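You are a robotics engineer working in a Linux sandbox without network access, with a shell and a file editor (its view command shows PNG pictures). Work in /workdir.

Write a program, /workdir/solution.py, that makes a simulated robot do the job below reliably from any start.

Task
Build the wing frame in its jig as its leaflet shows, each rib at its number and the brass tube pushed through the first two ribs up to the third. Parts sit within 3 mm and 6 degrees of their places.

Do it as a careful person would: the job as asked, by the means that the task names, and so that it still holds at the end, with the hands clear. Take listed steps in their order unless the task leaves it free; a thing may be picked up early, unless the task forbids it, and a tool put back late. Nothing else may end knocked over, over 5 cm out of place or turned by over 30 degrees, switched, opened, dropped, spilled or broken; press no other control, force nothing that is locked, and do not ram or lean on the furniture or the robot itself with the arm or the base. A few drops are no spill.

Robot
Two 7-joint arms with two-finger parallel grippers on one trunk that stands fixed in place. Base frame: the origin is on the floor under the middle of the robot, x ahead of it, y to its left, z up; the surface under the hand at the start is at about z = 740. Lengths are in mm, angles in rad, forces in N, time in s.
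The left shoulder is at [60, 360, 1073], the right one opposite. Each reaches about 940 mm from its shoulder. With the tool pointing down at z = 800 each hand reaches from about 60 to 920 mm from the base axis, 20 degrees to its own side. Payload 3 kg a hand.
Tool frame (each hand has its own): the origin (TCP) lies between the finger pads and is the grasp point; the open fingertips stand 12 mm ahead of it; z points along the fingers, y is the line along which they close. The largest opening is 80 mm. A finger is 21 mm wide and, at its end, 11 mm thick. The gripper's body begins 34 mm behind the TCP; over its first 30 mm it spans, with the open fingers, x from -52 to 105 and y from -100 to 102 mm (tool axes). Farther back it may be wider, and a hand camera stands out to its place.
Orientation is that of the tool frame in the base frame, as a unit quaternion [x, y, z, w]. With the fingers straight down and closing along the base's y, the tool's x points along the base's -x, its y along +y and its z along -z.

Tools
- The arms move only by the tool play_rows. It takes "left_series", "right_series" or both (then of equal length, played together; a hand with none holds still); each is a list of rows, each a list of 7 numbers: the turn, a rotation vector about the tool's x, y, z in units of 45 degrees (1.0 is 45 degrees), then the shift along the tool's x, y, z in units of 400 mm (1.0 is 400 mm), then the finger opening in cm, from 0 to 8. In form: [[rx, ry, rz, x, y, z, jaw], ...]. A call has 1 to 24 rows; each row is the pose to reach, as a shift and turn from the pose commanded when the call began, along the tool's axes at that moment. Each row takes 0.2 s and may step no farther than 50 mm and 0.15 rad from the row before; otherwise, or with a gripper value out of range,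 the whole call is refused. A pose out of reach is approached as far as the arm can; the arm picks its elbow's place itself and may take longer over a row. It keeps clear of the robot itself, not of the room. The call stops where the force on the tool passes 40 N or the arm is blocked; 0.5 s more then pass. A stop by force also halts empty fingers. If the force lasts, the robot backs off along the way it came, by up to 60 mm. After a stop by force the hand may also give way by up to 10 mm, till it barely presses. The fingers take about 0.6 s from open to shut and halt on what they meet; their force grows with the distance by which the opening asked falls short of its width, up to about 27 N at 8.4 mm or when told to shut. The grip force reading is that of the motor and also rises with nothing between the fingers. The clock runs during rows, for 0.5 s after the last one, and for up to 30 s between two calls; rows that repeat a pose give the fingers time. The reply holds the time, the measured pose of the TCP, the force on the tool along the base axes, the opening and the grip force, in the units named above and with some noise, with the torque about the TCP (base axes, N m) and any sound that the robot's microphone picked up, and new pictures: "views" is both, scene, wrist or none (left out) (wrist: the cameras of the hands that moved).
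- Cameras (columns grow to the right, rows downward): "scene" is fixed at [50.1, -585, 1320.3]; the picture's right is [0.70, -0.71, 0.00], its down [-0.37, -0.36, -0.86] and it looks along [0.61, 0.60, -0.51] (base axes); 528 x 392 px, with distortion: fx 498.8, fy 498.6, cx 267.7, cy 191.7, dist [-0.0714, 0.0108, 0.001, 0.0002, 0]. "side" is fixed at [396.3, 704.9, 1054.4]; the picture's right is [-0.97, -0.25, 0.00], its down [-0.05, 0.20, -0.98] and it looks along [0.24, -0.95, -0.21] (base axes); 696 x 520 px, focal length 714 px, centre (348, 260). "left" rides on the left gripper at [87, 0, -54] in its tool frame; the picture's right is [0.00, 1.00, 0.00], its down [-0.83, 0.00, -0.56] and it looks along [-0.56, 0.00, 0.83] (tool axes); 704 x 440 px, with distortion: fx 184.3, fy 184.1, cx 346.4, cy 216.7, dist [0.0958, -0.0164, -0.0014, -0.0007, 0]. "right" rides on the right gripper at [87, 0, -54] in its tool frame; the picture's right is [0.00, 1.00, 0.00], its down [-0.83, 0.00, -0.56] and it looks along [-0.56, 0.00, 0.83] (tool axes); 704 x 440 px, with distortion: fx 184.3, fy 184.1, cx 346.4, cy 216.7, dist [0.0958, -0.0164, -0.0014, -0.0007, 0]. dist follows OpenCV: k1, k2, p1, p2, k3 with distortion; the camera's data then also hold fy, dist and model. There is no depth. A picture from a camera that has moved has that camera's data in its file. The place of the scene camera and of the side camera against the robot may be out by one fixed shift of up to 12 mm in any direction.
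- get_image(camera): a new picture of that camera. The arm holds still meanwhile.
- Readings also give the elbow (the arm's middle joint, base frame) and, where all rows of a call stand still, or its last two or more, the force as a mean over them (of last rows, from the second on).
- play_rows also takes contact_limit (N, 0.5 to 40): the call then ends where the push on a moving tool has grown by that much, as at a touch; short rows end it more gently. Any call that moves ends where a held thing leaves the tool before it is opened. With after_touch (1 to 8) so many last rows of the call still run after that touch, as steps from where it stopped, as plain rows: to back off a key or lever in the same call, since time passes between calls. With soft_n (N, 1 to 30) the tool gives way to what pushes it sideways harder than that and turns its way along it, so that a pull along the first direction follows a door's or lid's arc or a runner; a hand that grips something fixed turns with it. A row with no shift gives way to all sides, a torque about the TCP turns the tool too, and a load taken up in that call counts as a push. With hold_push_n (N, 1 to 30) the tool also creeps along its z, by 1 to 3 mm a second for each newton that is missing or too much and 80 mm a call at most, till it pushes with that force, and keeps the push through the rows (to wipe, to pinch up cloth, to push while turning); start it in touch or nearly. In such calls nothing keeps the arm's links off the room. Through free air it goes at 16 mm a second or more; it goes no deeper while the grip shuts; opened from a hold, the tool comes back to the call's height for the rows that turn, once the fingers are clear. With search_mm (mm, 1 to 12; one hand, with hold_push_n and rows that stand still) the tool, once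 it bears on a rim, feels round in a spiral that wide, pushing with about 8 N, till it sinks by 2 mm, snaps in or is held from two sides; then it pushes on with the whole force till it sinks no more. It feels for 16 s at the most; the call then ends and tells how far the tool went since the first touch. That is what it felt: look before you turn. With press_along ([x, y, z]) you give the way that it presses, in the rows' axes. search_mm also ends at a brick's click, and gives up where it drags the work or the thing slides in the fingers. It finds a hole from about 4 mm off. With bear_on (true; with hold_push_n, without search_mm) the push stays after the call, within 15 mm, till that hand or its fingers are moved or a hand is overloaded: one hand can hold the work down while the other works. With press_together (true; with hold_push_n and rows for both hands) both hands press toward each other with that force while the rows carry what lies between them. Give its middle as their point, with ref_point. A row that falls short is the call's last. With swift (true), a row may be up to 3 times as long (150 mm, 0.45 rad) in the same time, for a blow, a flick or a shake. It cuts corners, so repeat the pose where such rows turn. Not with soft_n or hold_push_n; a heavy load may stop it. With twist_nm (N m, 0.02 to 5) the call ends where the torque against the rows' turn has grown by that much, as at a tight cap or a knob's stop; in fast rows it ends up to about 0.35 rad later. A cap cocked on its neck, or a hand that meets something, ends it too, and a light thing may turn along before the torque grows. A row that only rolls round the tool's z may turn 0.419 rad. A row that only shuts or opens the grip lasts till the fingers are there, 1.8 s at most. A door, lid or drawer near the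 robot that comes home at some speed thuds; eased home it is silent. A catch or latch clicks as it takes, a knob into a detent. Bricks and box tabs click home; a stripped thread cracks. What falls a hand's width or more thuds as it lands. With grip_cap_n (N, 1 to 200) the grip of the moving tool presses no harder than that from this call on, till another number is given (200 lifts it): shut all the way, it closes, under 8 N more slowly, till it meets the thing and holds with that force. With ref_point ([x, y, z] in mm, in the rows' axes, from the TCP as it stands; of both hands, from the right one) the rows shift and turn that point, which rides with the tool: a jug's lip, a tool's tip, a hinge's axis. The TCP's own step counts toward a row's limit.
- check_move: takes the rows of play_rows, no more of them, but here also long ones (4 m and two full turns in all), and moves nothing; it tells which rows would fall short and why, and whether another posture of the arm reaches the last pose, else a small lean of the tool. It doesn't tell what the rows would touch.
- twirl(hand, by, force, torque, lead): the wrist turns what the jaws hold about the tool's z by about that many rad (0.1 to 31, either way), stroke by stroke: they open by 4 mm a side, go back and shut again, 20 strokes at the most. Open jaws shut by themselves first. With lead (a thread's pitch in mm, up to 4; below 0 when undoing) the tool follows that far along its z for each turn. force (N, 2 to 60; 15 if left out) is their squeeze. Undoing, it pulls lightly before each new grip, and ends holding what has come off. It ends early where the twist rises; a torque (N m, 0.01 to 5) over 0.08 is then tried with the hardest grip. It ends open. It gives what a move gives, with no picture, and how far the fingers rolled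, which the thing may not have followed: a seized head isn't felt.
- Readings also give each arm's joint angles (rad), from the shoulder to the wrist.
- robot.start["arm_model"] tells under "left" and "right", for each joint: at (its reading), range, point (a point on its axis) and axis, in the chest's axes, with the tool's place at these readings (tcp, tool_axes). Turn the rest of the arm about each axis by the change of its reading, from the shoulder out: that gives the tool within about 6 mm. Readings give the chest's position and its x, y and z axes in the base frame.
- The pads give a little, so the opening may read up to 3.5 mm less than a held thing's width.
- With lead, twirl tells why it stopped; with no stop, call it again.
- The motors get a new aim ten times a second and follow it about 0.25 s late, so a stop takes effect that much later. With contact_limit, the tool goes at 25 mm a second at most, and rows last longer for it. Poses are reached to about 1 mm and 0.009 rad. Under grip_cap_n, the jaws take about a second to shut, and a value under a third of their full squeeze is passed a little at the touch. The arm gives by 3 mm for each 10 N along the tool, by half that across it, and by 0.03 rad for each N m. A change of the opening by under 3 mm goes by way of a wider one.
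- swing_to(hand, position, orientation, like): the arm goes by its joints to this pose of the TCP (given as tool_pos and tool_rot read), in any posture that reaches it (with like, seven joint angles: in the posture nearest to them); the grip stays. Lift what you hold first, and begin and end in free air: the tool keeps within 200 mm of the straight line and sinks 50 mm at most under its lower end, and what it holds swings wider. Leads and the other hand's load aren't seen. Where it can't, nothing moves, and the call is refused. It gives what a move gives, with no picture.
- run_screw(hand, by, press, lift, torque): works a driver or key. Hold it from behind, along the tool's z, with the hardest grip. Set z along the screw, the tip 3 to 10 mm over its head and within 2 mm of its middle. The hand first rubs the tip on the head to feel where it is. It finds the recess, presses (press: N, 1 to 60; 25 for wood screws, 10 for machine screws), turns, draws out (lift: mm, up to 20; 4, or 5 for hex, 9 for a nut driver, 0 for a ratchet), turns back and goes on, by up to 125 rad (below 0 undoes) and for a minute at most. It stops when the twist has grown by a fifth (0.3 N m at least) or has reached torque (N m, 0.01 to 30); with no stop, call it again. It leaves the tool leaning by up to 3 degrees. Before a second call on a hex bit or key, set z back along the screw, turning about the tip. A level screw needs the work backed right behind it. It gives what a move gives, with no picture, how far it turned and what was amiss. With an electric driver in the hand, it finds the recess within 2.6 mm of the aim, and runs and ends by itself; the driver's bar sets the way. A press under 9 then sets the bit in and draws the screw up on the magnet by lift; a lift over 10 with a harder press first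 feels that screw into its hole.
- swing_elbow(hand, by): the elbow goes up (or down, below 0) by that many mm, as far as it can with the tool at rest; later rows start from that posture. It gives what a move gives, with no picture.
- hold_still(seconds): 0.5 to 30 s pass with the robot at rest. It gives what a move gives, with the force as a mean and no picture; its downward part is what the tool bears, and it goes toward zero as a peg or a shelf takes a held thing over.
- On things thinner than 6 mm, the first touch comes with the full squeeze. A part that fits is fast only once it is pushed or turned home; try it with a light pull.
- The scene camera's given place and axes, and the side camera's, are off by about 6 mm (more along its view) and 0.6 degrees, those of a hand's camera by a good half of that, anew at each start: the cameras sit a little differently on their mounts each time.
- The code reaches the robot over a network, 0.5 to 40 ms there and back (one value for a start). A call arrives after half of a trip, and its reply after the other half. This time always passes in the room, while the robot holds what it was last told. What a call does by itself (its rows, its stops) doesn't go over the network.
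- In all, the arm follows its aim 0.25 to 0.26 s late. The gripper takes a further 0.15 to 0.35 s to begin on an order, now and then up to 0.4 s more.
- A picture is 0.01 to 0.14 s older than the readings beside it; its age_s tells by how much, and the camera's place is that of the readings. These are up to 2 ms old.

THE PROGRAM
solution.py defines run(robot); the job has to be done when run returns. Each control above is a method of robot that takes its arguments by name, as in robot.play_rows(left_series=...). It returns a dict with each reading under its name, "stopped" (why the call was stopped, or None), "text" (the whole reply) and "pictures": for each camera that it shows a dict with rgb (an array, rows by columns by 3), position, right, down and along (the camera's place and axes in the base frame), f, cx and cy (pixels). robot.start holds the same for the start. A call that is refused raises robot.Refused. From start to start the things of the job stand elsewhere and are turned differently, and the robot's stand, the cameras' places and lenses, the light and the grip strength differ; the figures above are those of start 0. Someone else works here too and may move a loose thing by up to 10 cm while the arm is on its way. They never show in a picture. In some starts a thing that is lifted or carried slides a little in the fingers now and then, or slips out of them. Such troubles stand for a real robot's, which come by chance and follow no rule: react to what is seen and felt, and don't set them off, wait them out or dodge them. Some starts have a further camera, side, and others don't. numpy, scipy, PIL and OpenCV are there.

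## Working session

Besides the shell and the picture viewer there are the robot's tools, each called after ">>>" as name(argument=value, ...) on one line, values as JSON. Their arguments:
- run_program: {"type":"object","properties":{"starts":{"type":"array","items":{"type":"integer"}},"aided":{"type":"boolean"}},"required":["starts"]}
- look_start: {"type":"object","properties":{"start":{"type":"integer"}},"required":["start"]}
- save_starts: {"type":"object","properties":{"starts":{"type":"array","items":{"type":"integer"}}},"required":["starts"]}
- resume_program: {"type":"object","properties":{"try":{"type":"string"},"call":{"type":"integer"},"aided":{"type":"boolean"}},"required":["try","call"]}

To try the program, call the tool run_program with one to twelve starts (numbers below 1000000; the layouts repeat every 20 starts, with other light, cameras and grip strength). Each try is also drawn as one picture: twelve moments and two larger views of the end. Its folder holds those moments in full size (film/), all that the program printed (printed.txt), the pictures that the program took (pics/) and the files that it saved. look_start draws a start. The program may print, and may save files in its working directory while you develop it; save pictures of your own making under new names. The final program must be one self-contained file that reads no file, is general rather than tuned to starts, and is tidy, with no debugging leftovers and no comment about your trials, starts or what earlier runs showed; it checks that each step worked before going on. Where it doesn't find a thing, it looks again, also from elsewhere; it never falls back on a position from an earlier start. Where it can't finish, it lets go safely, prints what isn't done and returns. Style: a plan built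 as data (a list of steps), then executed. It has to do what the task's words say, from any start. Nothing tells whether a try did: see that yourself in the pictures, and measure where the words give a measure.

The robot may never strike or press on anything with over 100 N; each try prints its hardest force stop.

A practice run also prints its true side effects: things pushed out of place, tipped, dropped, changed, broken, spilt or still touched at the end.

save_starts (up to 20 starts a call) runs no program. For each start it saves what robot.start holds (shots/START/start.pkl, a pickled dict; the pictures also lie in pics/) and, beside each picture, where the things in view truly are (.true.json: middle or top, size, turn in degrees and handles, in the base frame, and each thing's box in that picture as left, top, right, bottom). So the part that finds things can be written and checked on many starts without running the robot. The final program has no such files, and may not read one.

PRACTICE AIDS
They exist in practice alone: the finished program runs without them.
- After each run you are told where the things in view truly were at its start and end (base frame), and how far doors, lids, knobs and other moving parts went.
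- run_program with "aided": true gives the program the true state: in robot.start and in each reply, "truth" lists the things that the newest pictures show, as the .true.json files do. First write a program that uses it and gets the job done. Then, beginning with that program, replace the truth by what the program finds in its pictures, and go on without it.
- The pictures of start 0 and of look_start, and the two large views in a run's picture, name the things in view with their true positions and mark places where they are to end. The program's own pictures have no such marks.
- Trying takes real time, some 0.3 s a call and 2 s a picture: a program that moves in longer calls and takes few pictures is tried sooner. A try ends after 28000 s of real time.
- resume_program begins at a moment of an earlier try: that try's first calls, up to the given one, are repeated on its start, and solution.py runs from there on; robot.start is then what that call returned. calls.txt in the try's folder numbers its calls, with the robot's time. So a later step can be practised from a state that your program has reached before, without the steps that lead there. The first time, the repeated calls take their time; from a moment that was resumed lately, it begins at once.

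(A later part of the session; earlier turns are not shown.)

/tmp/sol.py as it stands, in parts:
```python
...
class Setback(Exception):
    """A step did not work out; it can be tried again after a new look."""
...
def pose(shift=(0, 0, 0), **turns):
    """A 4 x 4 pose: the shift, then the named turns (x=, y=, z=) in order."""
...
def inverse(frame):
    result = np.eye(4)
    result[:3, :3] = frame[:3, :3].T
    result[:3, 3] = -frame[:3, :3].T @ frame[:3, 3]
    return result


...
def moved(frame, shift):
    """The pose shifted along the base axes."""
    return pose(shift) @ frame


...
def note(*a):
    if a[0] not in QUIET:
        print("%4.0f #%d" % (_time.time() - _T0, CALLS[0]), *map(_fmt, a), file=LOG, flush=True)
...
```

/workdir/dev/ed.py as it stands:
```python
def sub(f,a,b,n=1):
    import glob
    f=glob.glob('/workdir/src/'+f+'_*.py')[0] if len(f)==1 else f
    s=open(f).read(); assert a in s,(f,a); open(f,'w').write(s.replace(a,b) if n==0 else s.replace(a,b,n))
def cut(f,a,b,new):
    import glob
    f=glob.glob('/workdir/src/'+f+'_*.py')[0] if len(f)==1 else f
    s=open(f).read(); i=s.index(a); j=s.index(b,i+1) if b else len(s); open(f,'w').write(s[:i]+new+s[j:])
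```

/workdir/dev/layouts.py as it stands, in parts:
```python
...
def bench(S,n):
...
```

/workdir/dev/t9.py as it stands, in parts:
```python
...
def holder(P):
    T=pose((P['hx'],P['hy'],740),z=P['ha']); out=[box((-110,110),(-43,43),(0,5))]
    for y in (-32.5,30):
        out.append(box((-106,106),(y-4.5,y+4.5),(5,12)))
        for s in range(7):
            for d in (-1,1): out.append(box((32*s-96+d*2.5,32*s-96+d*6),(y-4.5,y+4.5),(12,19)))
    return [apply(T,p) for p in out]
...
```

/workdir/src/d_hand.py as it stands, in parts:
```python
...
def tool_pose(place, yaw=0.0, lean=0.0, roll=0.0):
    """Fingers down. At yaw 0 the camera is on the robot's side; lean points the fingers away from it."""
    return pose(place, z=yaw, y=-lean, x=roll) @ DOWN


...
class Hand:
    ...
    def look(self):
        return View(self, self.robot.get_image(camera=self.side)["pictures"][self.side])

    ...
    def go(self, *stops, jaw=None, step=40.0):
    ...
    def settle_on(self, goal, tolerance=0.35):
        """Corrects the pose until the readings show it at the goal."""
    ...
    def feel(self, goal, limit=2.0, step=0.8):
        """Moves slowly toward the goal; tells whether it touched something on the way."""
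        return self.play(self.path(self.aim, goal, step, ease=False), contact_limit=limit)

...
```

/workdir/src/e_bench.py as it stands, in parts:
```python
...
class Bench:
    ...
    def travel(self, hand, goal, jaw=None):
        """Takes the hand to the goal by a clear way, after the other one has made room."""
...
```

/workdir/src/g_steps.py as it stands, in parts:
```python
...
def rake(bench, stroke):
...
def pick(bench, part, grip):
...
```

```bash
cd /workdir; cat src/g_steps.py; cat dev/hook.py dev/notes.py dev/build.sh dev/log.sh dev/sh.py dev/ed.py dev/layouts.py dev/t18.py dev/off.py
```

```text
# ---------------------------------------------------------------- handling the parts

IN_HAND = (2.0, 0.3, 2.0, 0.3, 2.0, 0.3)


def glance(bench, hand, tool, rise=75.0, enough=3):
    """Pictures from above a pose of the tool and from both sides of it."""
    return bench.look_from(hand, [moved(tool @ pose((-20, aside, 0)), (0, 0, up))
                                  for up, asides in ((rise, (60, -60, 0)), (rise + 45, (-110, 110, 30, -30)))
                                  for aside in asides], enough)


def study(bench, part, route):
    """Takes a close look at the part and its neighbours."""
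    views = glance(bench, route.grip.hand, part.pose @ route.grip.pick)
    share = bench.fit(views, part, ASKEW if part.kind == "tube" else LYING)
    if share < 0.6:
        raise Setback(f"the {part.name} is not where it was")
    for other in bench.known(part, bench.leaflet, bench.jig, *bench.built):
        if distance(part.shape, part.pose, other.bulk, other.pose, 25) < 25:
            bench.fit(views, other, STANDING if other.kind == "fixture" else LYING)


def rake(bench, stroke):
    hand = stroke.hand
    bench.travel(hand, moved(stroke.start, (0, 0, 35)), stroke.opening)
    hand.settle_on(moved(stroke.start, (0, 0, 14)))
    try:
        if hand.feel(stroke.start, 2.0, 1.5):
            raise Setback("the fingers found no room behind the part")
        hand.settle_on(stroke.start)
        if hand.feel(stroke.end, 2.5, 2.0):
            raise Setback("the part would not slide")
    finally:
        hand.go(hand.aim @ pose((0, 0, -40)))


def pick(bench, part, grip):
    hand, tool = grip.hand, part.pose @ grip.pick
    above = tool @ pose((0, 0, grip.pick[2, 3] - part.shape.high[2] - 20))
    bench.travel(hand, moved(above, (0, 0, 15)), round(grip.opening))
    hand.settle_on(above)
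    if hand.feel(tool, 2.5, 1.5):
        note("blocked", inverse(tool) @ hand.tool, hand.force)
        hand.go(above)
        raise Setback(f"the fingers met something beside the {part.name}")
    hand.settle_on(tool)
    middle = (grip.pick[0, 3], 0, part.shape.high[2] / 2)
    slip = apply(inverse(hand.tool) @ part.pose, middle) - apply(grip.hold, middle)
    hand.set_jaw(0, grip_cap_n=HANDLING[part.kind].force)
    note("gripped", part.name, hand.gap, slip, hand.force)
    if not -4 < hand.gap - width_of(part) < 1.5 or hand.gap < 0.7:
        hand.set_jaw(round(grip.opening))
        hand.go(above)
        raise Setback(f"the fingers missed the {part.name}")
    hand.load, hand.hold = part, moved(grip.hold, slip * (1, 0, 1))
    hand.go(moved(hand.aim, (0, 0, 35)), step=10.0)


def check_hold(bench, hand):
    """Looks at the jig and at the held part."""
    view, part = hand.look(), hand.load
    if bench.fit([view], bench.jig, (2, 2, 0.5, 0.05, 0.05, 1)) < 0.6:
        raise Setback("the jig is not where it was")
    share = bench.fit([view], part, IN_HAND)
    part.pose = hand.tool @ hand.hold


def let_go(hand):
    part = hand.load
    hand.load = None
    hand.set_jaw(width_of(part) + RELEASE)
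    hand.go(moved(hand.aim, (0, 0, 35)), step=10.0)


def set_down(bench, hand, rest):
    tool = rest @ inverse(hand.hold)
    bench.travel(hand, moved(tool, (0, 0, 40)))
    hand.settle_on(moved(tool, (0, 0, 24)))
    hand.feel(moved(tool, (0, 0, -1.5)), 1.5, 1.5)
    note("set down", inverse(rest) @ hand.load.pose, hand.force)
    let_go(hand)


ENTRY = {"tip block": 14, "lower spar": 22, "leading edge": 16, "trailing edge": 10, "upper spar": 9}
POKES = ((0, 0), (1, 0), (-1, 0), (0, 1), (0, -1), (2, 0), (-2, 0))


def seat(bench, hand):
    part = hand.load
    bench.travel(hand, moved(bench.home(part) @ inverse(hand.hold), (0, 0, 32)))
    check_hold(bench, hand)
    home = bench.home(part)
    for along, across in POKES:
        tool = home @ pose((along, across, 0)) @ inverse(hand.hold)
        hand.settle_on(moved(tool, (0, 0, ENTRY.get(part.name, 12))))
        note("above", inverse(home) @ part.pose)
        hand.press(-UP, 4.5, ENTRY.get(part.name, 12) + 3)
        off = inverse(home) @ part.pose
        note("poke", along, across, off, hand.force @ home[:3, :3])
        if off[2, 3] < 1.8:
            break
    let_go(hand)


def confirm(bench, hand, part):
    views = glance(bench, hand, moved(hand.aim, (0, 0, -35)), 60, 2)
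    part.pose = bench.home(part)
    bench.fit(views, bench.jig, (2, 2, 0.5, 0.05, 0.05, 1))
    share = bench.fit(views, part, (3, 3, 3, 3, 3, 3))
    note("PLACED", part.name, share, inverse(bench.home(part)) @ part.pose)
    bench.built.append(part)


def fetch(bench, part, stations):
    """Gets the part into a hand that can take it to the stations; gives that hand."""
    for _ in range(5):
        study(bench, part, choose_route(bench, part, stations))
        route = choose_route(bench, part, stations)
        if route.rake:
            rake(bench, route.rake)
            part.pose = moved(part.pose, (route.rake.end - route.rake.start)[:3, 3] * 0.95)
            continue
        pick(bench, part, route.grip)
        if route.rest is None:
            return route.grip.hand
        set_down(bench, route.grip.hand, route.rest)
    raise Setback(f"the {part.name} could not be brought into reach")


def lay(bench, part):
    hand = fetch(bench, part, [bench.home(part)])
    seat(bench, hand)
    confirm(bench, hand, part)


import pickle, traceback
class Spy:
    def __init__(self, robot): self.r = robot; self.start = robot.start
    def __getattr__(self, name):
        f = getattr(self.r, name)
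        def g(**k):
            CALLS[0] += 1
            rep = f(**k)
            if rep.get("stopped") and "as much as was asked" not in rep["stopped"]: note("stopped", rep["stopped"])
            if "sound" in rep["text"].lower() or "heard" in rep["text"].lower(): note("SOUND", [l for l in rep["text"].split("\n") if "sound" in l.lower() or "heard" in l.lower()])
            return rep
        return g
def save(bench, tag):
    st = dict(poses={n: t.pose for n, t in bench.things.items()}, built=[t.name for t in bench.built], calls=CALLS[0],
              hands=[dict(aim=h.aim, tool=h.tool, gap=h.gap, jaw=h.jaw, mount_error=h.mount_error, hold=h.hold, load=h.load and h.load.name) for h in bench.hands])
    pickle.dump(st, open("state_%d.pkl" % CALLS[0], "wb")); note("STATE", tag)
def restore(robot, path):
    st = pickle.load(open(path, "rb")); spy = Spy(robot)
    spy.start = {f'{s}_{k}': v for s in ('left', 'right') for k, v in dict(tool_pos=[0, 0, 0], tool_rot=[0, 1, 0, 0], finger_gap=80, ft_force=[0, 0, 0]).items()}
    bench = Bench(spy); CALLS[0] = st["calls"]; bench.calibrated = True
    for n, p in st["poses"].items(): bench.things[n].pose = p
    bench.built = [bench.things[n] for n in st["built"]]
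    for h, d in zip(bench.hands, st["hands"]):
        h.__dict__.update(d); h.load = d["load"] and bench.things[d["load"]]
    return bench
_seat = seat
def seat(bench, hand):
    save(bench, "seat " + hand.load.name); return _seat(bench, hand)
RESUME = None
def run(robot):
    bench = restore(robot, RESUME) if RESUME else Bench(Spy(robot))
    try:
        if not RESUME: bench.survey()
        main(bench)
    except Exception:
        note(traceback.format_exc())
    for hand in bench.hands:
        hand.go(moved(hand.aim, (0, 0, 60)))
        bench.travel(hand, hand.rest)
def main(bench):
    for name in NAMES:
        part = bench.things[name]
        if part in bench.built: continue
        holding = [h for h in bench.hands if h.load]
        if holding:
            seat(bench, holding[0]); confirm(bench, holding[0], part); continue
        save(bench, "lay " + name); lay(bench, part)


import time as _time
_T0 = _time.time()
def _fmt(a):
    if isinstance(a, np.ndarray) and a.shape == (4, 4):
        return "[%.2f %.2f %.2f | %.2f %.2f %.2f]" % (*a[:3, 3], *Rotation.from_matrix(a[:3, :3]).as_euler("ZYX", degrees=True)[::-1])
    if isinstance(a, (np.ndarray, list, tuple)):
        return "(" + " ".join(_fmt(b) for b in a) + ")"
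    if isinstance(a, (float, np.floating)):
        return "%.2f" % a
    return str(a)
LOG = open("log.txt", "w")
QUIET = set()
def note(*a):
    if a[0] not in QUIET:
        print("%4.0f #%d" % (_time.time() - _T0, CALLS[0]), *map(_fmt, a), file=LOG, flush=True)
CALLS = [0]
def describe(g):
    e = Rotation.from_matrix((inverse(g.hold) @ DOWN)[:3, :3]).as_euler('ZYX', degrees=True); r = np.degrees(np.linalg.norm(untwist(g.pick @ g.hold)[3:]))
    return '%s%s x%.0f z%.1f l%.0f r%.0f o%.0f c%.0f' % (g.hand.side[0].upper(), 'f' if abs(e[0]) > 90 else '', *inverse(g.hold)[[0, 2], 3], -e[1], r, g.opening, g.cost)
cd /workdir; cat src/*.py dev/notes.py dev/hook.py > solution.py; echo "$1" >> solution.py; python -m py_compile solution.py
# usage: log.sh run [pattern to drop]
cut -c1-${W:-170} /workdir/runs/$1*/log.txt | grep -v -E "^ *[0-9]+ #[0-9]+ (${2:-spot|fit|face})"
import sys,glob
from off import *
run=sys.argv[1]; ims=[]; sc=float(os.environ.get('SC',1)); crop=eval(os.environ.get('CROP','None'))
for n in sys.argv[3:]:
    f=glob.glob(f'{run}/pics/{int(n):03d}_*.png')[0]; im=np.array(Image.open(f).convert('RGB'))
    if crop: im=im[crop[1]:crop[3],crop[0]:crop[2]]
    im=cv2.resize((255*(im/255.)**0.8).astype(np.uint8),None,fx=sc,fy=sc,interpolation=cv2.INTER_CUBIC); cv2.putText(im,n,(5,20),0,.7,(255,255,0),2); ims.append(im)
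grid(ims,int(sys.argv[2]))
def sub(f,a,b,n=1):
    import glob
    f=glob.glob('/workdir/src/'+f+'_*.py')[0] if len(f)==1 else f
    s=open(f).read(); assert a in s,(f,a); open(f,'w').write(s.replace(a,b) if n==0 else s.replace(a,b,n))
def cut(f,a,b,new):
    import glob
    f=glob.glob('/workdir/src/'+f+'_*.py')[0] if len(f)==1 else f
    s=open(f).read(); i=s.index(a); j=s.index(b,i+1) if b else len(s); open(f,'w').write(s[:i]+new+s[j:])
from off import *
import re,ast
def truths():
    D={}
    for l in open('/workdir/all.txt'):
        if l.startswith('====='): cur=int(l.split()[1]);D[cur]={}
        else:
            m=re.match(r'\s+(.*?) (\[.*?\]) (\[.*?\]) (\S+) (\[.*\])',l)
            D[cur].setdefault(m[1],[]).append((np.array(ast.literal_eval(m[2])),float(m[4])))
    return D
D=truths()
class Rb: start={f'{s}_{k}':v for s in('left','right') for k,v in dict(tool_pos=[430,470 if s=='left' else -470,1010],tool_rot=[0,1,0,0],finger_gap=80,ft_force=[0,0,0]).items()}
ORD='first second third fourth fifth sixth seventh'.split(); SLOT={5:0,3:1,7:2,1:3,4:4,6:5,2:6}
def bench(S,n):
    pose=S.pose; d=D[n]; B=S.Bench(Rb); K=B.things
    c,y=d['wing jig'][0]; B.jig.pose=pose((c[0],c[1],754.2),z=y+90)
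    jx,jy=(589,-170) if n==0 else c[:2]
    B.leaflet.pose=pose((jx+249.5,jy+90,740))
    c,y=d['balsa trailing edge'][0]; B.rack.pose=pose((c[0],c[1],740),z=y+90)@pose((-48,0,0))
    for nm,x in (('trailing edge',48),('leading edge',21),('lower spar',-2),('upper spar',-25)): K[nm].pose=B.rack.pose@pose((x,0,18),z=90)
    c,y=d['balsa tip block'][0]; K['tip block'].pose=pose((c[0],c[1],740),z=y+90)
    c,y=d['brass joiner tube'][0]; y=y if y>0 else y+180; K['tube'].pose=pose(c,z=y,y=-12 if n in(8,13) else 0)
    for k in range(7):
        if ORD[k]+' rib' in d:
            c,y=d[ORD[k]+' rib'][0]; t=K[f'rib {k+1}']; mid=(t.shape.low+t.shape.high)[0]/2
            B.holder.pose=pose((c[0],c[1],740),z=y)@pose((-S.SLOTS[SLOT[k+1]],15.5-mid,0)); break
    for k in range(7): K[f'rib {k+1}'].pose=B.holder.pose@pose((S.SLOTS[SLOT[k+1]],-15.5,12),z=90)
    return B
from layouts import *
S=mod('abcdef'); pose=S.pose
out=[]
S.note=lambda *a: out.append(' '.join(map(S._fmt,a[1:])))
for n in map(int,sys.argv[1:]):
    B=bench(S,n); K=B.things; t0=time.time(); out.clear()
    for nm in ['tip block','lower spar','leading edge','trailing edge',*[f'rib {k}' for k in range(1,8)],'upper spar','tube']:
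        p=K[nm]; home=B.jig.pose@p.home
        st=[home] if nm!='tube' else [home@pose((x,0,0)) for x in (42,95)]
        if nm[:3] in os.environ.get('W','tip lea tra tub'):
            try:
                r=S.choose_route(B,p,st)
                if r.rest is not None: p.pose=r.rest; S.choose_route(B,p,st)
            except S.Setback as e: out.append('FAIL '+nm)
        p.pose=home; B.built.append(p)
    print(n,'%.0fs'%(time.time()-t0),' | '.join(out).replace('.00','').replace('False ','').replace(' edge',''),flush=True)
import sys,json,glob,os,pickle,types,time
import numpy as np, cv2
from PIL import Image
np.set_printoptions(precision=2,suppress=True,linewidth=170)
def src(chunks='abcde'):
    return ''.join(open(f).read() for f in sorted(glob.glob('/workdir/src/*.py')) if os.path.basename(f)[0] in chunks)
def mod(chunks='abcdefgh'):
    m=types.ModuleType('sol'); sys.modules['sol']=m; t=src(chunks)+open('/workdir/dev/notes.py').read().replace('open("log.txt", "w")','__import__("sys").stdout'); open('/tmp/sol.py','w').write(t); exec(compile(t,'/tmp/sol.py','exec'),m.__dict__); return m
MOUNT=None
def views(S,run,hands=None,gap=80):
    hands=hands or {s:types.SimpleNamespace(side=s,gap=gap,tool=None,mount_error=np.eye(4)) for s in ('left','right')}
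    M=S.twist(np.array([87,0,-53.4,-0.467,-0.468,1.519])); out=[]
    for f in sorted(glob.glob(run+'/pics/*.png')):
        n=os.path.basename(f)[:-4]; side=n.split('_')[1]
        if side not in hands or n.startswith('000'): continue
        p=json.load(open(f[:-4]+'.json')); p['rgb']=np.array(Image.open(f).convert('RGB'))
        G=S.pose(p['position']); G[:3,:3]=np.transpose([p['right'],p['down'],p['along']])
        hands[side].tool=G@S.inverse(M)
        v=S.View(hands[side],p); v.name=n; out.append(v)
    return out
def grid(ims,cols,f='/workdir/pics/sheet.png'):
    ims=[np.clip(i,0,255).astype(np.uint8) for i in ims]; h=max(i.shape[0] for i in ims); w=max(i.shape[1] for i in ims)
    ims=[np.pad(i,((0,h+2-i.shape[0]),(0,w+2-i.shape[1]),(0,0))) for i in ims]
    while len(ims)%cols: ims.append(0*ims[0])
    Image.fromarray(np.vstack([np.hstack(ims[i:i+cols]) for i in range(0,len(ims),cols)])).save(f)
def overlay(S,v,things,others=(),sc=2,mask=False):
    im=cv2.resize((255*(v.rgb/255.)**0.75).astype(np.uint8),None,fx=sc,fy=sc,interpolation=cv2.INTER_CUBIC)
    if mask:
        m=cv2.resize(v.clear,None,fx=sc,fy=sc,interpolation=cv2.INTER_NEAREST); im[m==0]=(im[m==0]*[1,.6,1]).astype(np.uint8)
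    for t in things:
        smp=S.outline_samples(v,t,[o for o in others if o is not t]); p,px,n,g=S.find_edges(v,t,smp,2,False)
        uv=v.project(S.apply(t.pose,p)); g=g&(abs(np.sum((px-uv)*n,1))<1)
        for u,k in zip(uv,g): cv2.circle(im,tuple(np.round((u+.5)*sc-.5).astype(int)),1,(0,255,255) if k else (255,0,0),-1)
    return im
```

```bash
cd /workdir; sh dev/log.sh 015 'spot|face|STATE|fit (rib|stick|jig|[a-z ]* [23] )' | tail -60; tail -12 runs/015_start2/calls.txt | cut -c1-400; ls runs/015_start2 runs/015_start2/pics | tail -40; cat runs/015_start2/printed.txt | tail -30 | cut -c1-250
```

```text
  87 #94 fit tip block 1 0.93 [525.66 -364.77 798.65 | 0.09 -0.33 0.05] moved [0.68 -0.06 -0.15 | 0.09 -0.22 0.17]
  96 #101 above [0.11 -0.02 14.17 | 0.02 0.23 -0.01]
  97 #102 press (-0.60 -0.20 -5.50) (-0.12 -0.15 0.62)
  99 #103 press (-0.90 -0.20 -13.50) (-0.36 -0.11 0.16)
 100 #104 press (-0.90 -0.20 -13.60) (-1.59 0.28 4.58)
 100 #104 poke 0 0 [-0.77 -0.21 0.58 | 0.02 0.11 -0.01] (-1.59 0.28 4.58)
 108 #110 PLACED tip block 0.95 [0.47 -0.09 -0.06 | 0.12 0.13 0.32]
 109 #110 route lower spar 21.47 0 False R x-55 z9.5 l0 r6 o11 c21
 121 #117 route lower spar 21.47 0 False R x-55 z9.5 l0 r6 o11 c21
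 133 #134 gripped lower spar 7.40 (0.08 0.14 -0.30) (0.05 0.08 0.11)
 141 #138 fit lower spar 1 0.92 [504.74 -204.44 798.17 | 0.13 0.01 89.98] moved [-0.00 0.34 -0.72 | -0.03 -0.31 -0.02]
 147 #145 above [-0.13 -0.68 20.75 | 0.17 0.28 0.05]
 148 #146 press (0.20 0.00 -5.40) (0.00 -0.15 0.74)
 149 #147 press (0.10 0.20 -8.60) (-0.11 0.18 2.11)
 151 #148 press (0.30 0.30 -8.70) (-0.63 0.03 4.35)
 151 #148 poke 0 0 [0.23 -1.08 12.36 | -0.47 -0.04 0.05] (0.03 0.63 4.35)
 154 #153 above [0.82 0.09 21.36 | 0.01 -0.04 0.05]
 155 #154 press (0.00 0.30 -7.90) (0.12 -0.19 -0.02)
 156 #155 press (-0.10 0.40 -15.00) (0.12 -0.13 0.38)
 158 #156 press (0.00 0.30 -21.40) (0.19 -0.11 0.43)
 160 #157 press (0.10 0.40 -22.20) (-0.21 -0.45 3.99)
 162 #158 press (0.20 0.40 -22.20) (-0.90 -0.13 4.64)
 162 #158 poke 1 0 [1.24 0.03 -0.84 | -0.15 -0.04 0.21] (-0.13 0.90 4.64)
 171 #164 PLACED lower spar 0.98 [-1.01 0.56 0.73 | -0.03 -0.24 0.01]
 176 #164 rake right 8 1 -25 7 4.50
 176 #164 route leading edge 25.60 12 False R x-55 z9.5 l0 r15 o19 c17
 189 #170 rake right 8 1 -25 7 4.50
 189 #170 route leading edge 25.40 8 False R x-55 z9.5 l0 r15 o19 c17
 205 #188 route leading edge 17.00 0 False R x-55 z9.5 l0 r15 o19 c17
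 219 #194 route leading edge 17.00 0 False R x-55 z9.5 l0 r15 o19 c17
 228 #206 gripped leading edge 7.10 (0.12 0.20 -0.43) (-0.08 0.13 -0.01)
 234 #210 fit leading edge 1 0.92 [470.18 -203.81 798.57 | 0.06 -0.27 92.35] moved [0.29 0.27 -0.19 | -0.03 -0.35 -0.08]
 236 #212 above [0.25 0.18 15.32 | 0.09 0.04 0.20]
 237 #213 press (-0.10 0.40 -7.00) (-0.10 -0.02 -0.11)
 238 #214 press (0.40 0.20 -14.80) (0.30 -0.05 0.04)
 240 #215 press (0.20 0.30 -16.00) (-0.91 -0.21 4.12)
 241 #216 press (-0.10 0.30 -16.00) (0.05 -0.31 5.00)
 243 #217 press (0.00 0.40 -16.00) (-1.08 -0.29 5.13)
 243 #217 poke 0 0 [0.66 0.16 -0.68 | 0.09 0.04 0.20] (-0.25 1.09 5.13)
 249 #223 PLACED leading edge 0.98 [1.07 0.37 0.44 | 2.85 -0.13 0.05]
 256 #223 rake right 16 1 25 3 3.50
 256 #223 route trailing edge 29.80 36 False R x-55 z9.5 l0 r15 o22 c20
 273 #230 rake right 20 1 -25 3 3.50
 273 #230 route trailing edge 29.80 36 False R x-55 z9.5 l0 r15 o22 c20
 288 #249 Traceback (most recent call last):
  File "solution.py", line 1170, in run
    main(bench)
    ~~~~^^^^^^^
  File "solution.py", line 1183, in main
    save(bench, "lay " + name); lay(bench, part)
                                ~~~^^^^^^^^^^^^^
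  File "solution.py", line 1111, in lay
    hand = fetch(bench, part, [bench.home(part)])
  File "solution.py", line 1100, in fetch
    rake(bench, route.rake)
    ~~~~^^^^^^^^^^^^^^^^^^^
  File "solution.py", line 1012, in rake
    raise Setback("the part would not slide")
<run_path>.Setback: the part would not slide

243 439.5 s play_rows
244 440.2 s play_rows
245 440.9 s play_rows
246 441.7 s play_rows
247 442.4 s play_rows
248 444.4 s play_rows
249 446.1 s play_rows
250 448.1 s play_rows
251 448.8 s play_rows
252 452.8 s play_rows
253 454.7 s play_rows
254 456.7 s play_rows
133_right.json
133_right.png
135_right.json
135_right.png
139_right.json
139_right.png
141_right.json
141_right.png
143_right.json
143_right.png
166_right.json
166_right.png
192_right.json
192_right.png
194_right.json
194_right.png
197_right.json
197_right.png
199_right.json
199_right.png
201_right.json
201_right.png
223_right.json
223_right.png
225_right.json
225_right.png
227_right.json
227_right.png
244_right.json
244_right.png
256_right.json
256_right.png
258_right.json
258_right.png
262_right.json
262_right.png
264_right.json
264_right.png
266_right.json
266_right.png
```

```bash
cd /workdir; ls runs/015_start2 runs/015_start2/film; python dev/sh.py runs/015_start2 2 256 258 262 266; cat start0/pics/000_scene.json | head -30; sed -n 228,254p runs/015_start2/calls.txt
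```

```text
runs/015_start2:
calls.txt
film
film.png
log.txt
pics
printed.txt
solution.py
state_110.pkl
state_135.pkl
state_164.pkl
state_207.pkl
state_223.pkl
state_91.pkl

runs/015_start2/film:
00_0s.png
01_18s.png
02_47s.png
03_72s.png
04_113s.png
05_143s.png
06_183s.png
07_214s.png
08_269s.png
09_322s.png
10_408s.png
11_457s.png
{"position": [50.1, -585.0, 1320.3], "right": [0.6995, -0.7146, 0.0], "down": [-0.3652, -0.3575, -0.8596], "along": [0.6143, 0.6013, -0.511], "f": 498.8, "cx": 267.7, "cy": 191.7, "fy": 498.6, "dist": [-0.0714, 0.0108, 0.001, 0.0002, 0], "model": "radial", "age_s": 0.026}228 413.4 s get_image
229 415.7 s play_rows
230 415.8 s get_image
231 427.7 s play_rows
232 428.4 s play_rows
233 430.4 s play_rows
234 431.1 s play_rows
235 431.8 s play_rows
236 432.6 s play_rows
237 433.3 s play_rows
238 434.0 s play_rows
239 434.8 s play_rows
240 437.3 s play_rows
241 438.0 s play_rows
242 438.8 s play_rows
243 439.5 s play_rows
244 440.2 s play_rows
245 440.9 s play_rows
246 441.7 s play_rows
247 442.4 s play_rows
248 444.4 s play_rows
249 446.1 s play_rows
250 448.1 s play_rows
251 448.8 s play_rows
252 452.8 s play_rows
253 454.7 s play_rows
254 456.7 s play_rows
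```

View /workdir/pics/sheet.png

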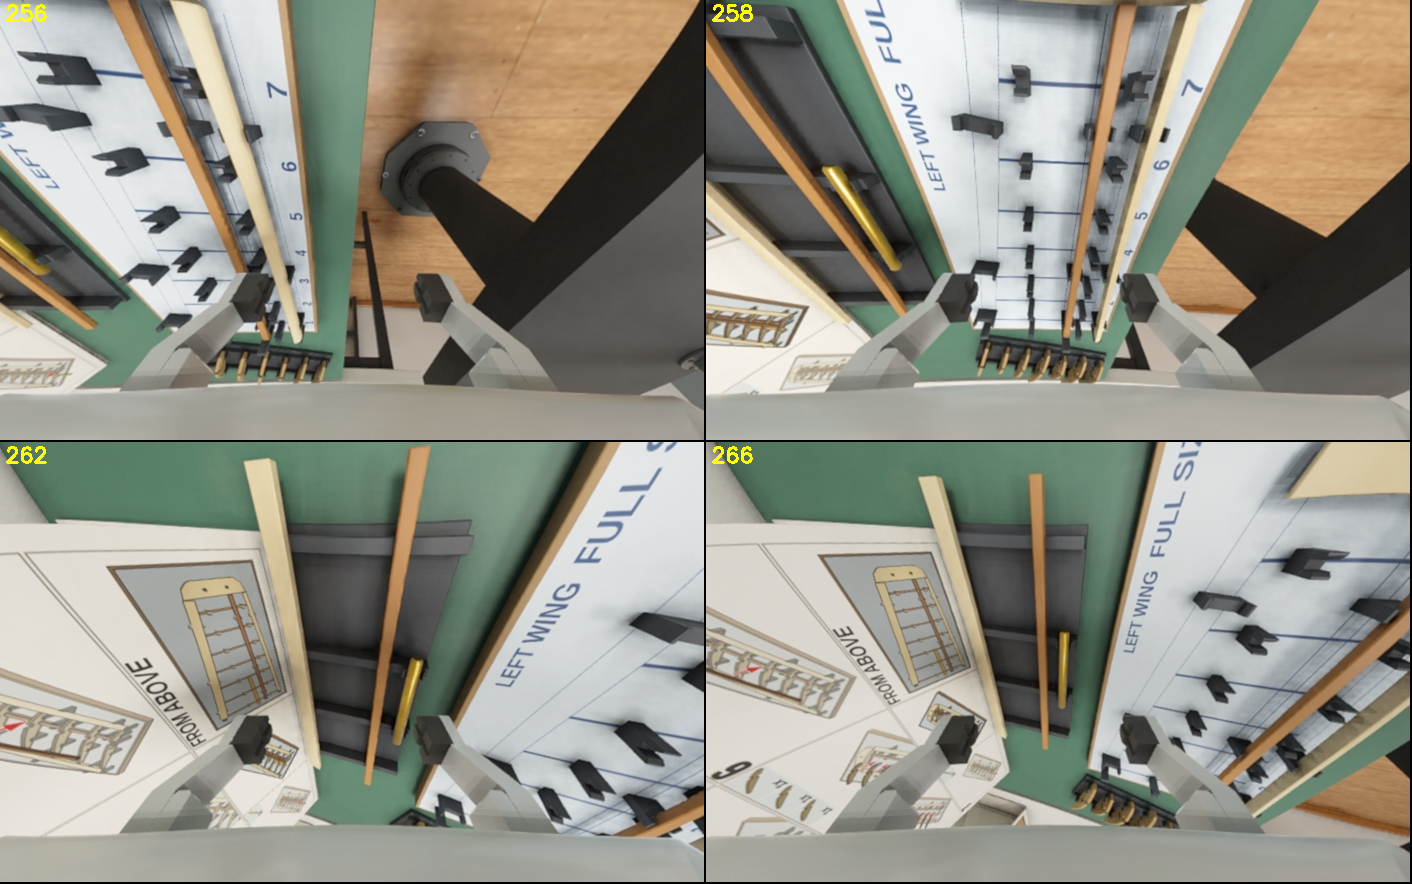

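View /workdir/runs/015_start2/film.png

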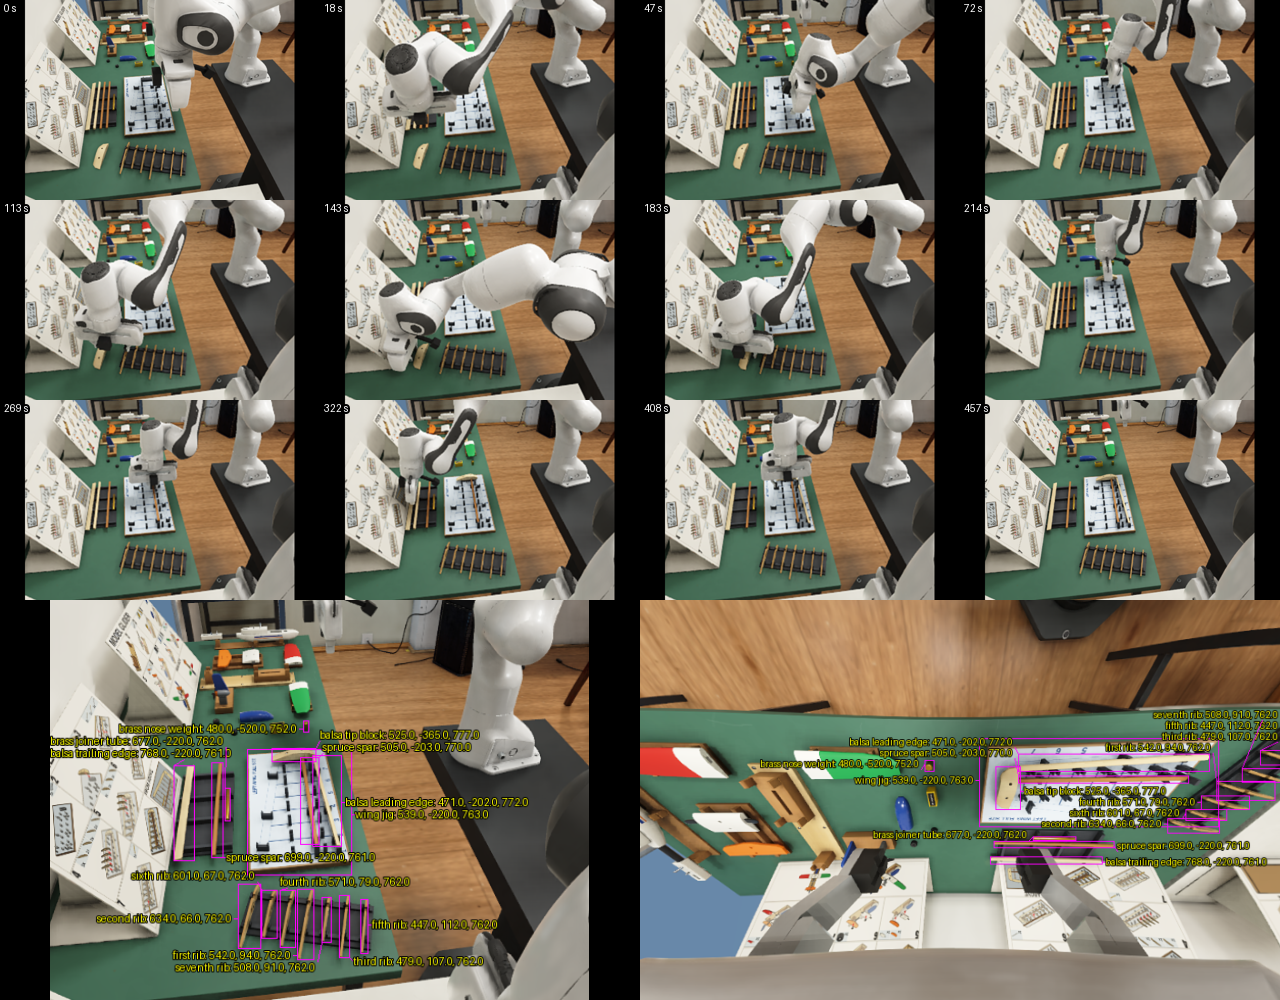

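```bash
cd /workdir/dev; python - <<'E'
from ed import *
cut('g','def rake(','def pick(','''def rake(bench, part, stroke):
    hand = stroke.hand
    bench.travel(hand, moved(stroke.start, (0, 0, 35)), stroke.opening)
    hand.settle_on(moved(stroke.start, (0, 0, 14)))
    blocked = hand.feel(stroke.start, 2.0, 1.5)
    if not blocked:
        hand.settle_on(stroke.start)
        stopped = hand.feel(stroke.end, 6.0, 2.0)
        note("raked", stopped, (hand.tool - stroke.start)[:3, 3], (stroke.end - stroke.start)[:3, 3], hand.force)
        part.pose = moved(part.pose, (hand.tool - stroke.start)[:3, 3] * (0.9, 0.9, 0))
    hand.go(hand.aim @ pose((0, 0, -40)))
    if blocked:
        raise Setback(f"the fingers found no room behind the {part.name}")


''')
sub('g','''            rake(bench, route.rake)
            part.pose = moved(part.pose, (route.rake.end - route.rake.start)[:3, 3] * 0.95)
''','''            rake(bench, part, route.rake)
''')
E
cd ..; sh dev/build.sh 'NAMES=["trailing edge"]+[f"rib {k}" for k in range(1,8)]+["upper spar"]; RESUME="/workdir/runs/015_start2/state_223.pkl"'
```

```text
(no output)
```

>>> resume_program(try="015", call=223, aided=true)

```text
refused: try: one of 007_start8, 007_start5, 008_start16, 009_start1, 009_start16, 009_start13, 010_start1, 011_start1, 012_start1, 013_start2, 014_start2, 015_start2
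```

>>> resume_program(try="015_start2", call=223, aided=true)

```text
start 2: the program ran to its end; ended at 703 s after 199 calls; force stops 0; side effects: none; picture: runs/016_start2/film.png
truly, at the start (base frame, mm): wing jig middle [539.0, -220.0, 763.0], turned -90.0 degrees; first rib middle [542.0, 94.0, 762.0], turned -16.0 degrees; second rib middle [634.0, 66.0, 762.0], turned -16.0 degrees; third rib middle [479.0, 107.0, 762.0], turned -16.0 degrees; fourth rib middle [571.0, 79.0, 762.0], turned -16.0 degrees; fifth rib middle [447.0, 112.0, 762.0], turned -16.0 degrees; sixth rib middle [601.0, 67.0, 762.0], turned -16.0 degrees; seventh rib middle [508.0, 91.0, 762.0], turned -16.0 degrees; spruce spar middle [700.0, -220.0, 761.0], turned -90.0 degrees; spruce spar middle [723.0, -220.0, 761.0], turned -90.0 degrees; balsa leading edge middle [746.0, -220.0, 763.0], turned -90.0 degrees; balsa trailing edge middle [773.0, -220.0, 761.0], turned -90.0 degrees; brass joiner tube middle [677.0, -220.0, 762.0], turned -90.0 degrees; balsa tip block middle [721.0, 39.0, 750.0], turned -15.0 degrees; rib holder middle [538.0, 79.0, 749.0], turned -16.0 degrees; brass nose weight middle [480.0, -520.0, 752.0], turned -90.0 degrees
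truly, at the end (base frame, mm): wing jig middle [539.0, -220.0, 763.0], turned -90.0 degrees; first rib middle [535.0, -60.0, 777.0], turned -90.0 degrees; second rib middle [533.0, -104.0, 777.0], turned -90.0 degrees; third rib middle [479.0, 107.0, 762.0], turned -16.0 degrees; fourth rib middle [569.0, 80.0, 762.0], turned -16.0 degrees; fifth rib middle [447.0, 112.0, 762.0], turned -16.0 degrees; sixth rib middle [601.0, 67.0, 762.0], turned -16.0 degrees; seventh rib middle [508.0, 90.0, 762.0], turned -16.0 degrees; spruce spar middle [700.0, -220.0, 761.0], turned -90.0 degrees; spruce spar middle [505.0, -203.0, 770.0], turned -90.0 degrees; balsa leading edge middle [471.0, -203.0, 772.0], turned -87.0 degrees; balsa trailing edge middle [590.0, -204.0, 770.0], turned -98.0 degrees; brass joiner tube middle [677.0, -220.0, 762.0], turned -90.0 degrees; balsa tip block middle [526.0, -366.0, 777.0], turned -90.0 degrees; brass nose weight middle [480.0, -520.0, 752.0], turned -90.0 degrees; brown mailer right back ear middle [454.0, 430.0, 741.0], turned to 0.0 degrees (shut 90.0, open 0.0)
truly, parts that move: brown mailer right back ear turns from 90 (shut) to 0 (open) degrees: 0 at the start, 0 to 0 on the way, 0 at the end; brown mailer back wall turns from 90 (shut) to 0 (open) degrees: -0 at the start, -0 to -0 on the way, -0 at the end
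```

```bash
cd /workdir; sh dev/log.sh 016 'spot|face|press|fit (rib|stick|jig|[a-z ]* [23] )' | tail -70; head -3 runs/016_start2/calls.txt; tail -2 runs/016_start2/calls.txt
```

```text
 100 #223 STATE lay trailing edge
 108 #223 rake right 16 1 25 3 3.50
 108 #223 route trailing edge 29.80 36 False R x-55 z9.5 l0 r15 o22 c20
 124 #230 rake right 16 1 -25 3 3.50
 124 #230 route trailing edge 29.80 36 False R x-55 z9.5 l0 r15 o22 c20
 137 #243 raked False (-39.01 0.36 1.04) (-39.50 0.02 -0.00) (0.40 -0.50 2.10)
 141 #244 route trailing edge 20.00 0 False R x-55 z9.5 l0 r15 o22 c20
 152 #250 rake right 0 1 -25 3 3.50
 152 #250 route trailing edge 30.50 8 False R x-55 z9.5 l0 r12 o20 c22
 163 #267 raked False (-11.33 0.26 1.11) (-11.50 0.26 -0.00) (-0.30 -1.50 1.10)
 166 #268 route trailing edge 22.10 0 False R x-55 z9.5 l0 r12 o20 c22
 176 #274 route trailing edge 24.50 0 False R x-55 z9.5 l0 r15 o21 c24
 185 #291 gripped trailing edge 14.80 (-0.04 0.10 0.81) (-0.21 -0.03 -0.34)
 187 #292 STATE seat trailing edge
 191 #295 fit trailing edge 1 0.93 [589.44 -202.99 796.91 | -0.09 -0.30 82.20] moved [-0.05 0.38 -2.30 | -0.01 -0.38 0.07]
 195 #302 above [-0.51 0.48 9.65 | -0.08 0.03 -0.09]
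 197 #304 poke 0 0 [-0.74 0.43 2.40 | 0.10 -0.12 0.07] (-0.50 0.40 4.38)
 200 #308 above [1.02 -0.16 9.94 | -0.15 -0.06 -0.01]
 203 #311 poke 1 0 [0.63 -0.24 1.95 | -0.31 -0.07 -0.01] (-0.29 0.79 5.12)
 207 #318 above [-0.93 0.09 9.32 | -0.23 -0.14 -0.09]
 209 #320 poke -1 0 [-0.76 -0.32 1.63 | -0.17 0.26 -0.25] (-0.26 0.34 3.98)
 216 #326 PLACED trailing edge 0.97 [-0.94 0.24 0.35 | 0.26 -0.14 -0.04]
 216 #326 STATE lay rib 1
 216 #326 route rib 1 3.33 0 False R x20 z15.0 l0 r0 o16 c3
 223 #333 route rib 1 3.33 0 False R x20 z15.0 l0 r0 o16 c3
 234 #350 gripped rib 1 3.90 (0.11 0.44 0.54) (-0.46 -0.47 6.23)
 237 #351 STATE seat rib 1
 248 #360 above [0.32 0.44 12.55 | 0.04 -0.22 0.02]
 253 #363 poke 0 0 [0.31 -0.05 -0.85 | 0.04 -0.22 0.02] (-0.56 -0.64 4.78)
 259 #369 PLACED rib 1 0.93 [0.62 -0.39 0.28 | -0.36 0.05 -0.14]
 259 #369 STATE lay rib 2
 259 #369 route rib 2 3.33 0 False R x20 z15.0 l0 r0 o16 c3
 266 #376 route rib 2 3.33 0 False R x20 z15.0 l0 r0 o16 c3
 275 #389 gripped rib 2 3.90 (0.09 -0.29 -0.48) (0.08 -0.03 -0.07)
 278 #390 STATE seat rib 2
 291 #397 above [-0.05 -0.11 12.45 | 0.01 0.02 0.17]
 296 #400 poke 0 0 [-0.75 0.12 0.35 | 0.13 0.02 0.17] (-0.73 -0.26 4.44)
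 303 #406 PLACED rib 2 0.95 [-0.48 -0.25 0.15 | -0.68 0.08 0.03]
 303 #406 STATE lay rib 3
 303 #406 route rib 3 3.33 0 False R x20 z15.0 l0 r0 o16 c3
 309 #413 route rib 3 3.33 0 False R x20 z15.0 l0 r0 o16 c3
 312 #416 blocked [-0.15 -0.68 -0.86 | 0.07 -0.09 -0.15] (-0.30 -0.20 1.10)
 313 #417 Traceback (most recent call last):
  File "solution.py", line 1170, in run
    main(bench)
    ~~~~^^^^^^^
  File "solution.py", line 1183, in main
    save(bench, "lay " + name); lay(bench, part)
                                ~~~^^^^^^^^^^^^^
  File "solution.py", line 1111, in lay
    hand = fetch(bench, part, [bench.home(part)])
  File "solution.py", line 1103, in fetch
    pick(bench, part, route.grip)
    ~~~~^^^^^^^^^^^^^^^^^^^^^^^^^
  File "solution.py", line 1026, in pick
    raise Setback(f"the fingers met something beside the {part.name}")
<run_path>.Setback: the fingers met something beside the rib 3

1 2.6 s play_rows
2 6.5 s play_rows
3 7.3 s play_rows
421 701.2 s play_rows
422 703.2 s play_rows
```

```bash
cd /workdir; ls runs/016_start2/pics | grep png | tr '\n' ' '; sh dev/log.sh 016 'spot|face|press' | tail -32 | head -20
```

```text
259_right.png 263_right.png 265_right.png 267_right.png 285_right.png 287_right.png 289_right.png 310_right.png 312_right.png 314_right.png 336_right.png 367_right.png 369_right.png 372_right.png 374_right.png 376_right.png 397_right.png 411_right.png 413_right.png 417_right.png 419_right.png 421_right.png 438_right.png 450_right.png 452_right.png 455_right.png 457_right.png 459_right.png  266 #376 route rib 2 3.33 0 False R x20 z15.0 l0 r0 o16 c3
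 275 #389 gripped rib 2 3.90 (0.09 -0.29 -0.48) (0.08 -0.03 -0.07)
 278 #390 STATE seat rib 2
 287 #393 fit jig 1 0.96 [538.16 -220.37 754.36 | -0.01 -0.02 -0.05] moved [-0.04 0.08 0.19 | 0.01 -0.00 -0.03]
 287 #393 fit rib 2 1 0.80 [504.17 -104.74 800.28 | -0.23 -1.08 0.27] moved [-0.04 -0.11 0.90 | 0.00 -1.08 0.04]
 291 #397 above [-0.05 -0.11 12.45 | 0.01 0.02 0.17]
 296 #400 poke 0 0 [-0.75 0.12 0.35 | 0.13 0.02 0.17] (-0.73 -0.26 4.44)
 303 #406 fit jig 2 0.96 [538.16 -220.34 754.16 | -0.00 -0.02 -0.04] moved [-0.00 0.03 -0.20 | 0.01 -0.00 0.01]
 303 #406 fit rib 2 2 0.95 [504.25 -104.57 766.99 | -0.68 0.06 -0.01] moved [-0.51 -0.24 -0.03 | -0.67 0.08 0.04]
 303 #406 PLACED rib 2 0.95 [-0.48 -0.25 0.15 | -0.68 0.08 0.03]
 303 #406 STATE lay rib 3
 303 #406 route rib 3 3.33 0 False R x20 z15.0 l0 r0 o16 c3
 309 #413 fit rib 3 3 0.97 [471.94 81.47 752.04 | 0.00 0.00 74.32] moved [-0.03 -0.49 0.27 | 0.00 0.00 -0.02]
 309 #413 fit rib holder 3 0.79 [537.85 78.81 740.00 | 0.00 0.00 -15.52] moved [-0.01 0.36 0.00 | -0.00 -0.00 -0.20]
 309 #413 route rib 3 3.33 0 False R x20 z15.0 l0 r0 o16 c3
 312 #416 blocked [-0.15 -0.68 -0.86 | 0.07 -0.09 -0.15] (-0.30 -0.20 1.10)
 313 #417 Traceback (most recent call last):
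  File "solution.py", line 1170, in run
    main(bench)
    ~~~~^^^^^^^
```

```bash
cd /workdir; python dev/sh.py runs/016_start2 2 455 457 459 372 438 450
```

```text
(no output)
```

View /workdir/pics/sheet.png

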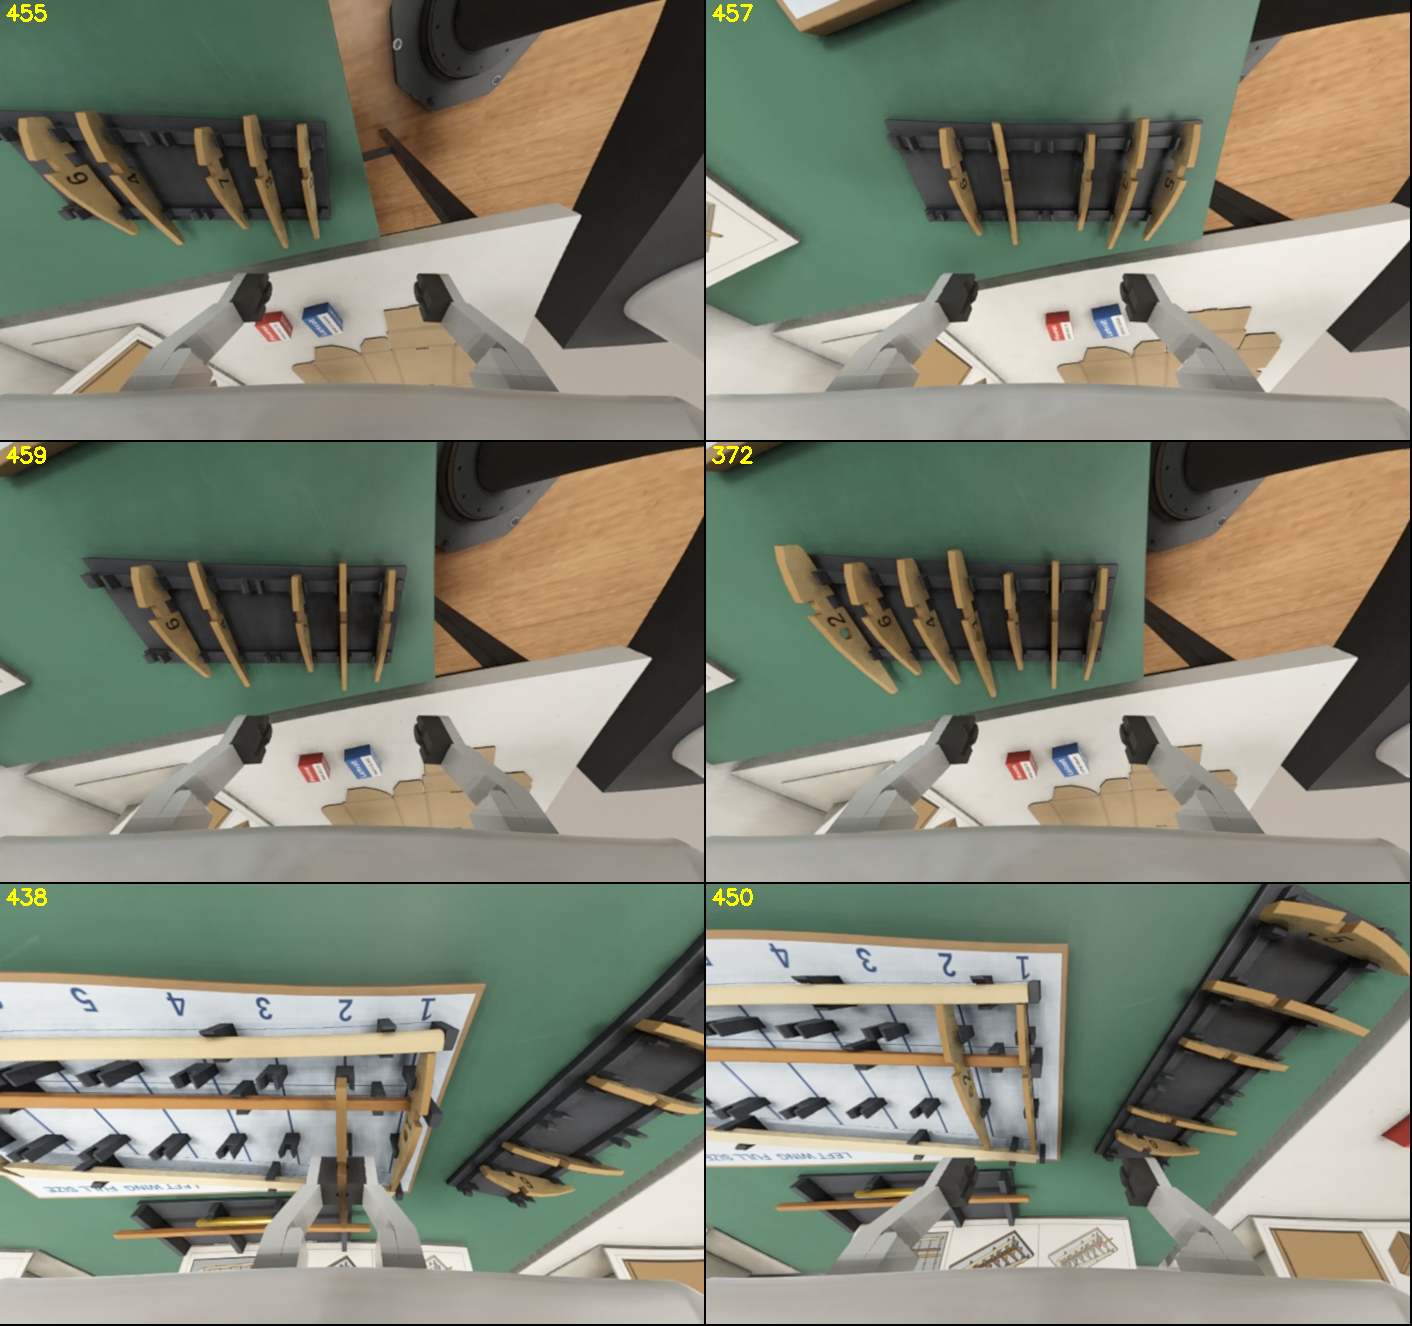

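```bash
cd /workdir; cat > /tmp/x.py <<'E'
RESUME="/workdir/runs/016_start2/state_406.pkl"
def main(bench):
    hand=bench.hands[0]; part=bench.things["rib 3"]
    for name,place,ops in (("rib3",part.pose,(16,11,8,22)),("empty",bench.holder.pose@pose((0,-15.5,12),z=90),(16,4)),("rib6",bench.things["rib 6"].pose,(16,))):
        for op in ops:
            tool=place@tool_pose((19.5,0,15))
            bench.travel(hand,moved(tool,(0,0,30)),op)
            hand.settle_on(moved(tool,(0,0,20)))
            t=hand.feel(moved(tool,(0,0,-6)),1.5,0.8)
            note("probe",name,op,t,inverse(tool)@hand.tool,hand.force@tool[:3,:3],hand.gap)
            hand.look()
            hand.go(moved(tool,(0,0,30)))
E
sh dev/build.sh "$(cat /tmp/x.py)"
```

```text
(no output)
```

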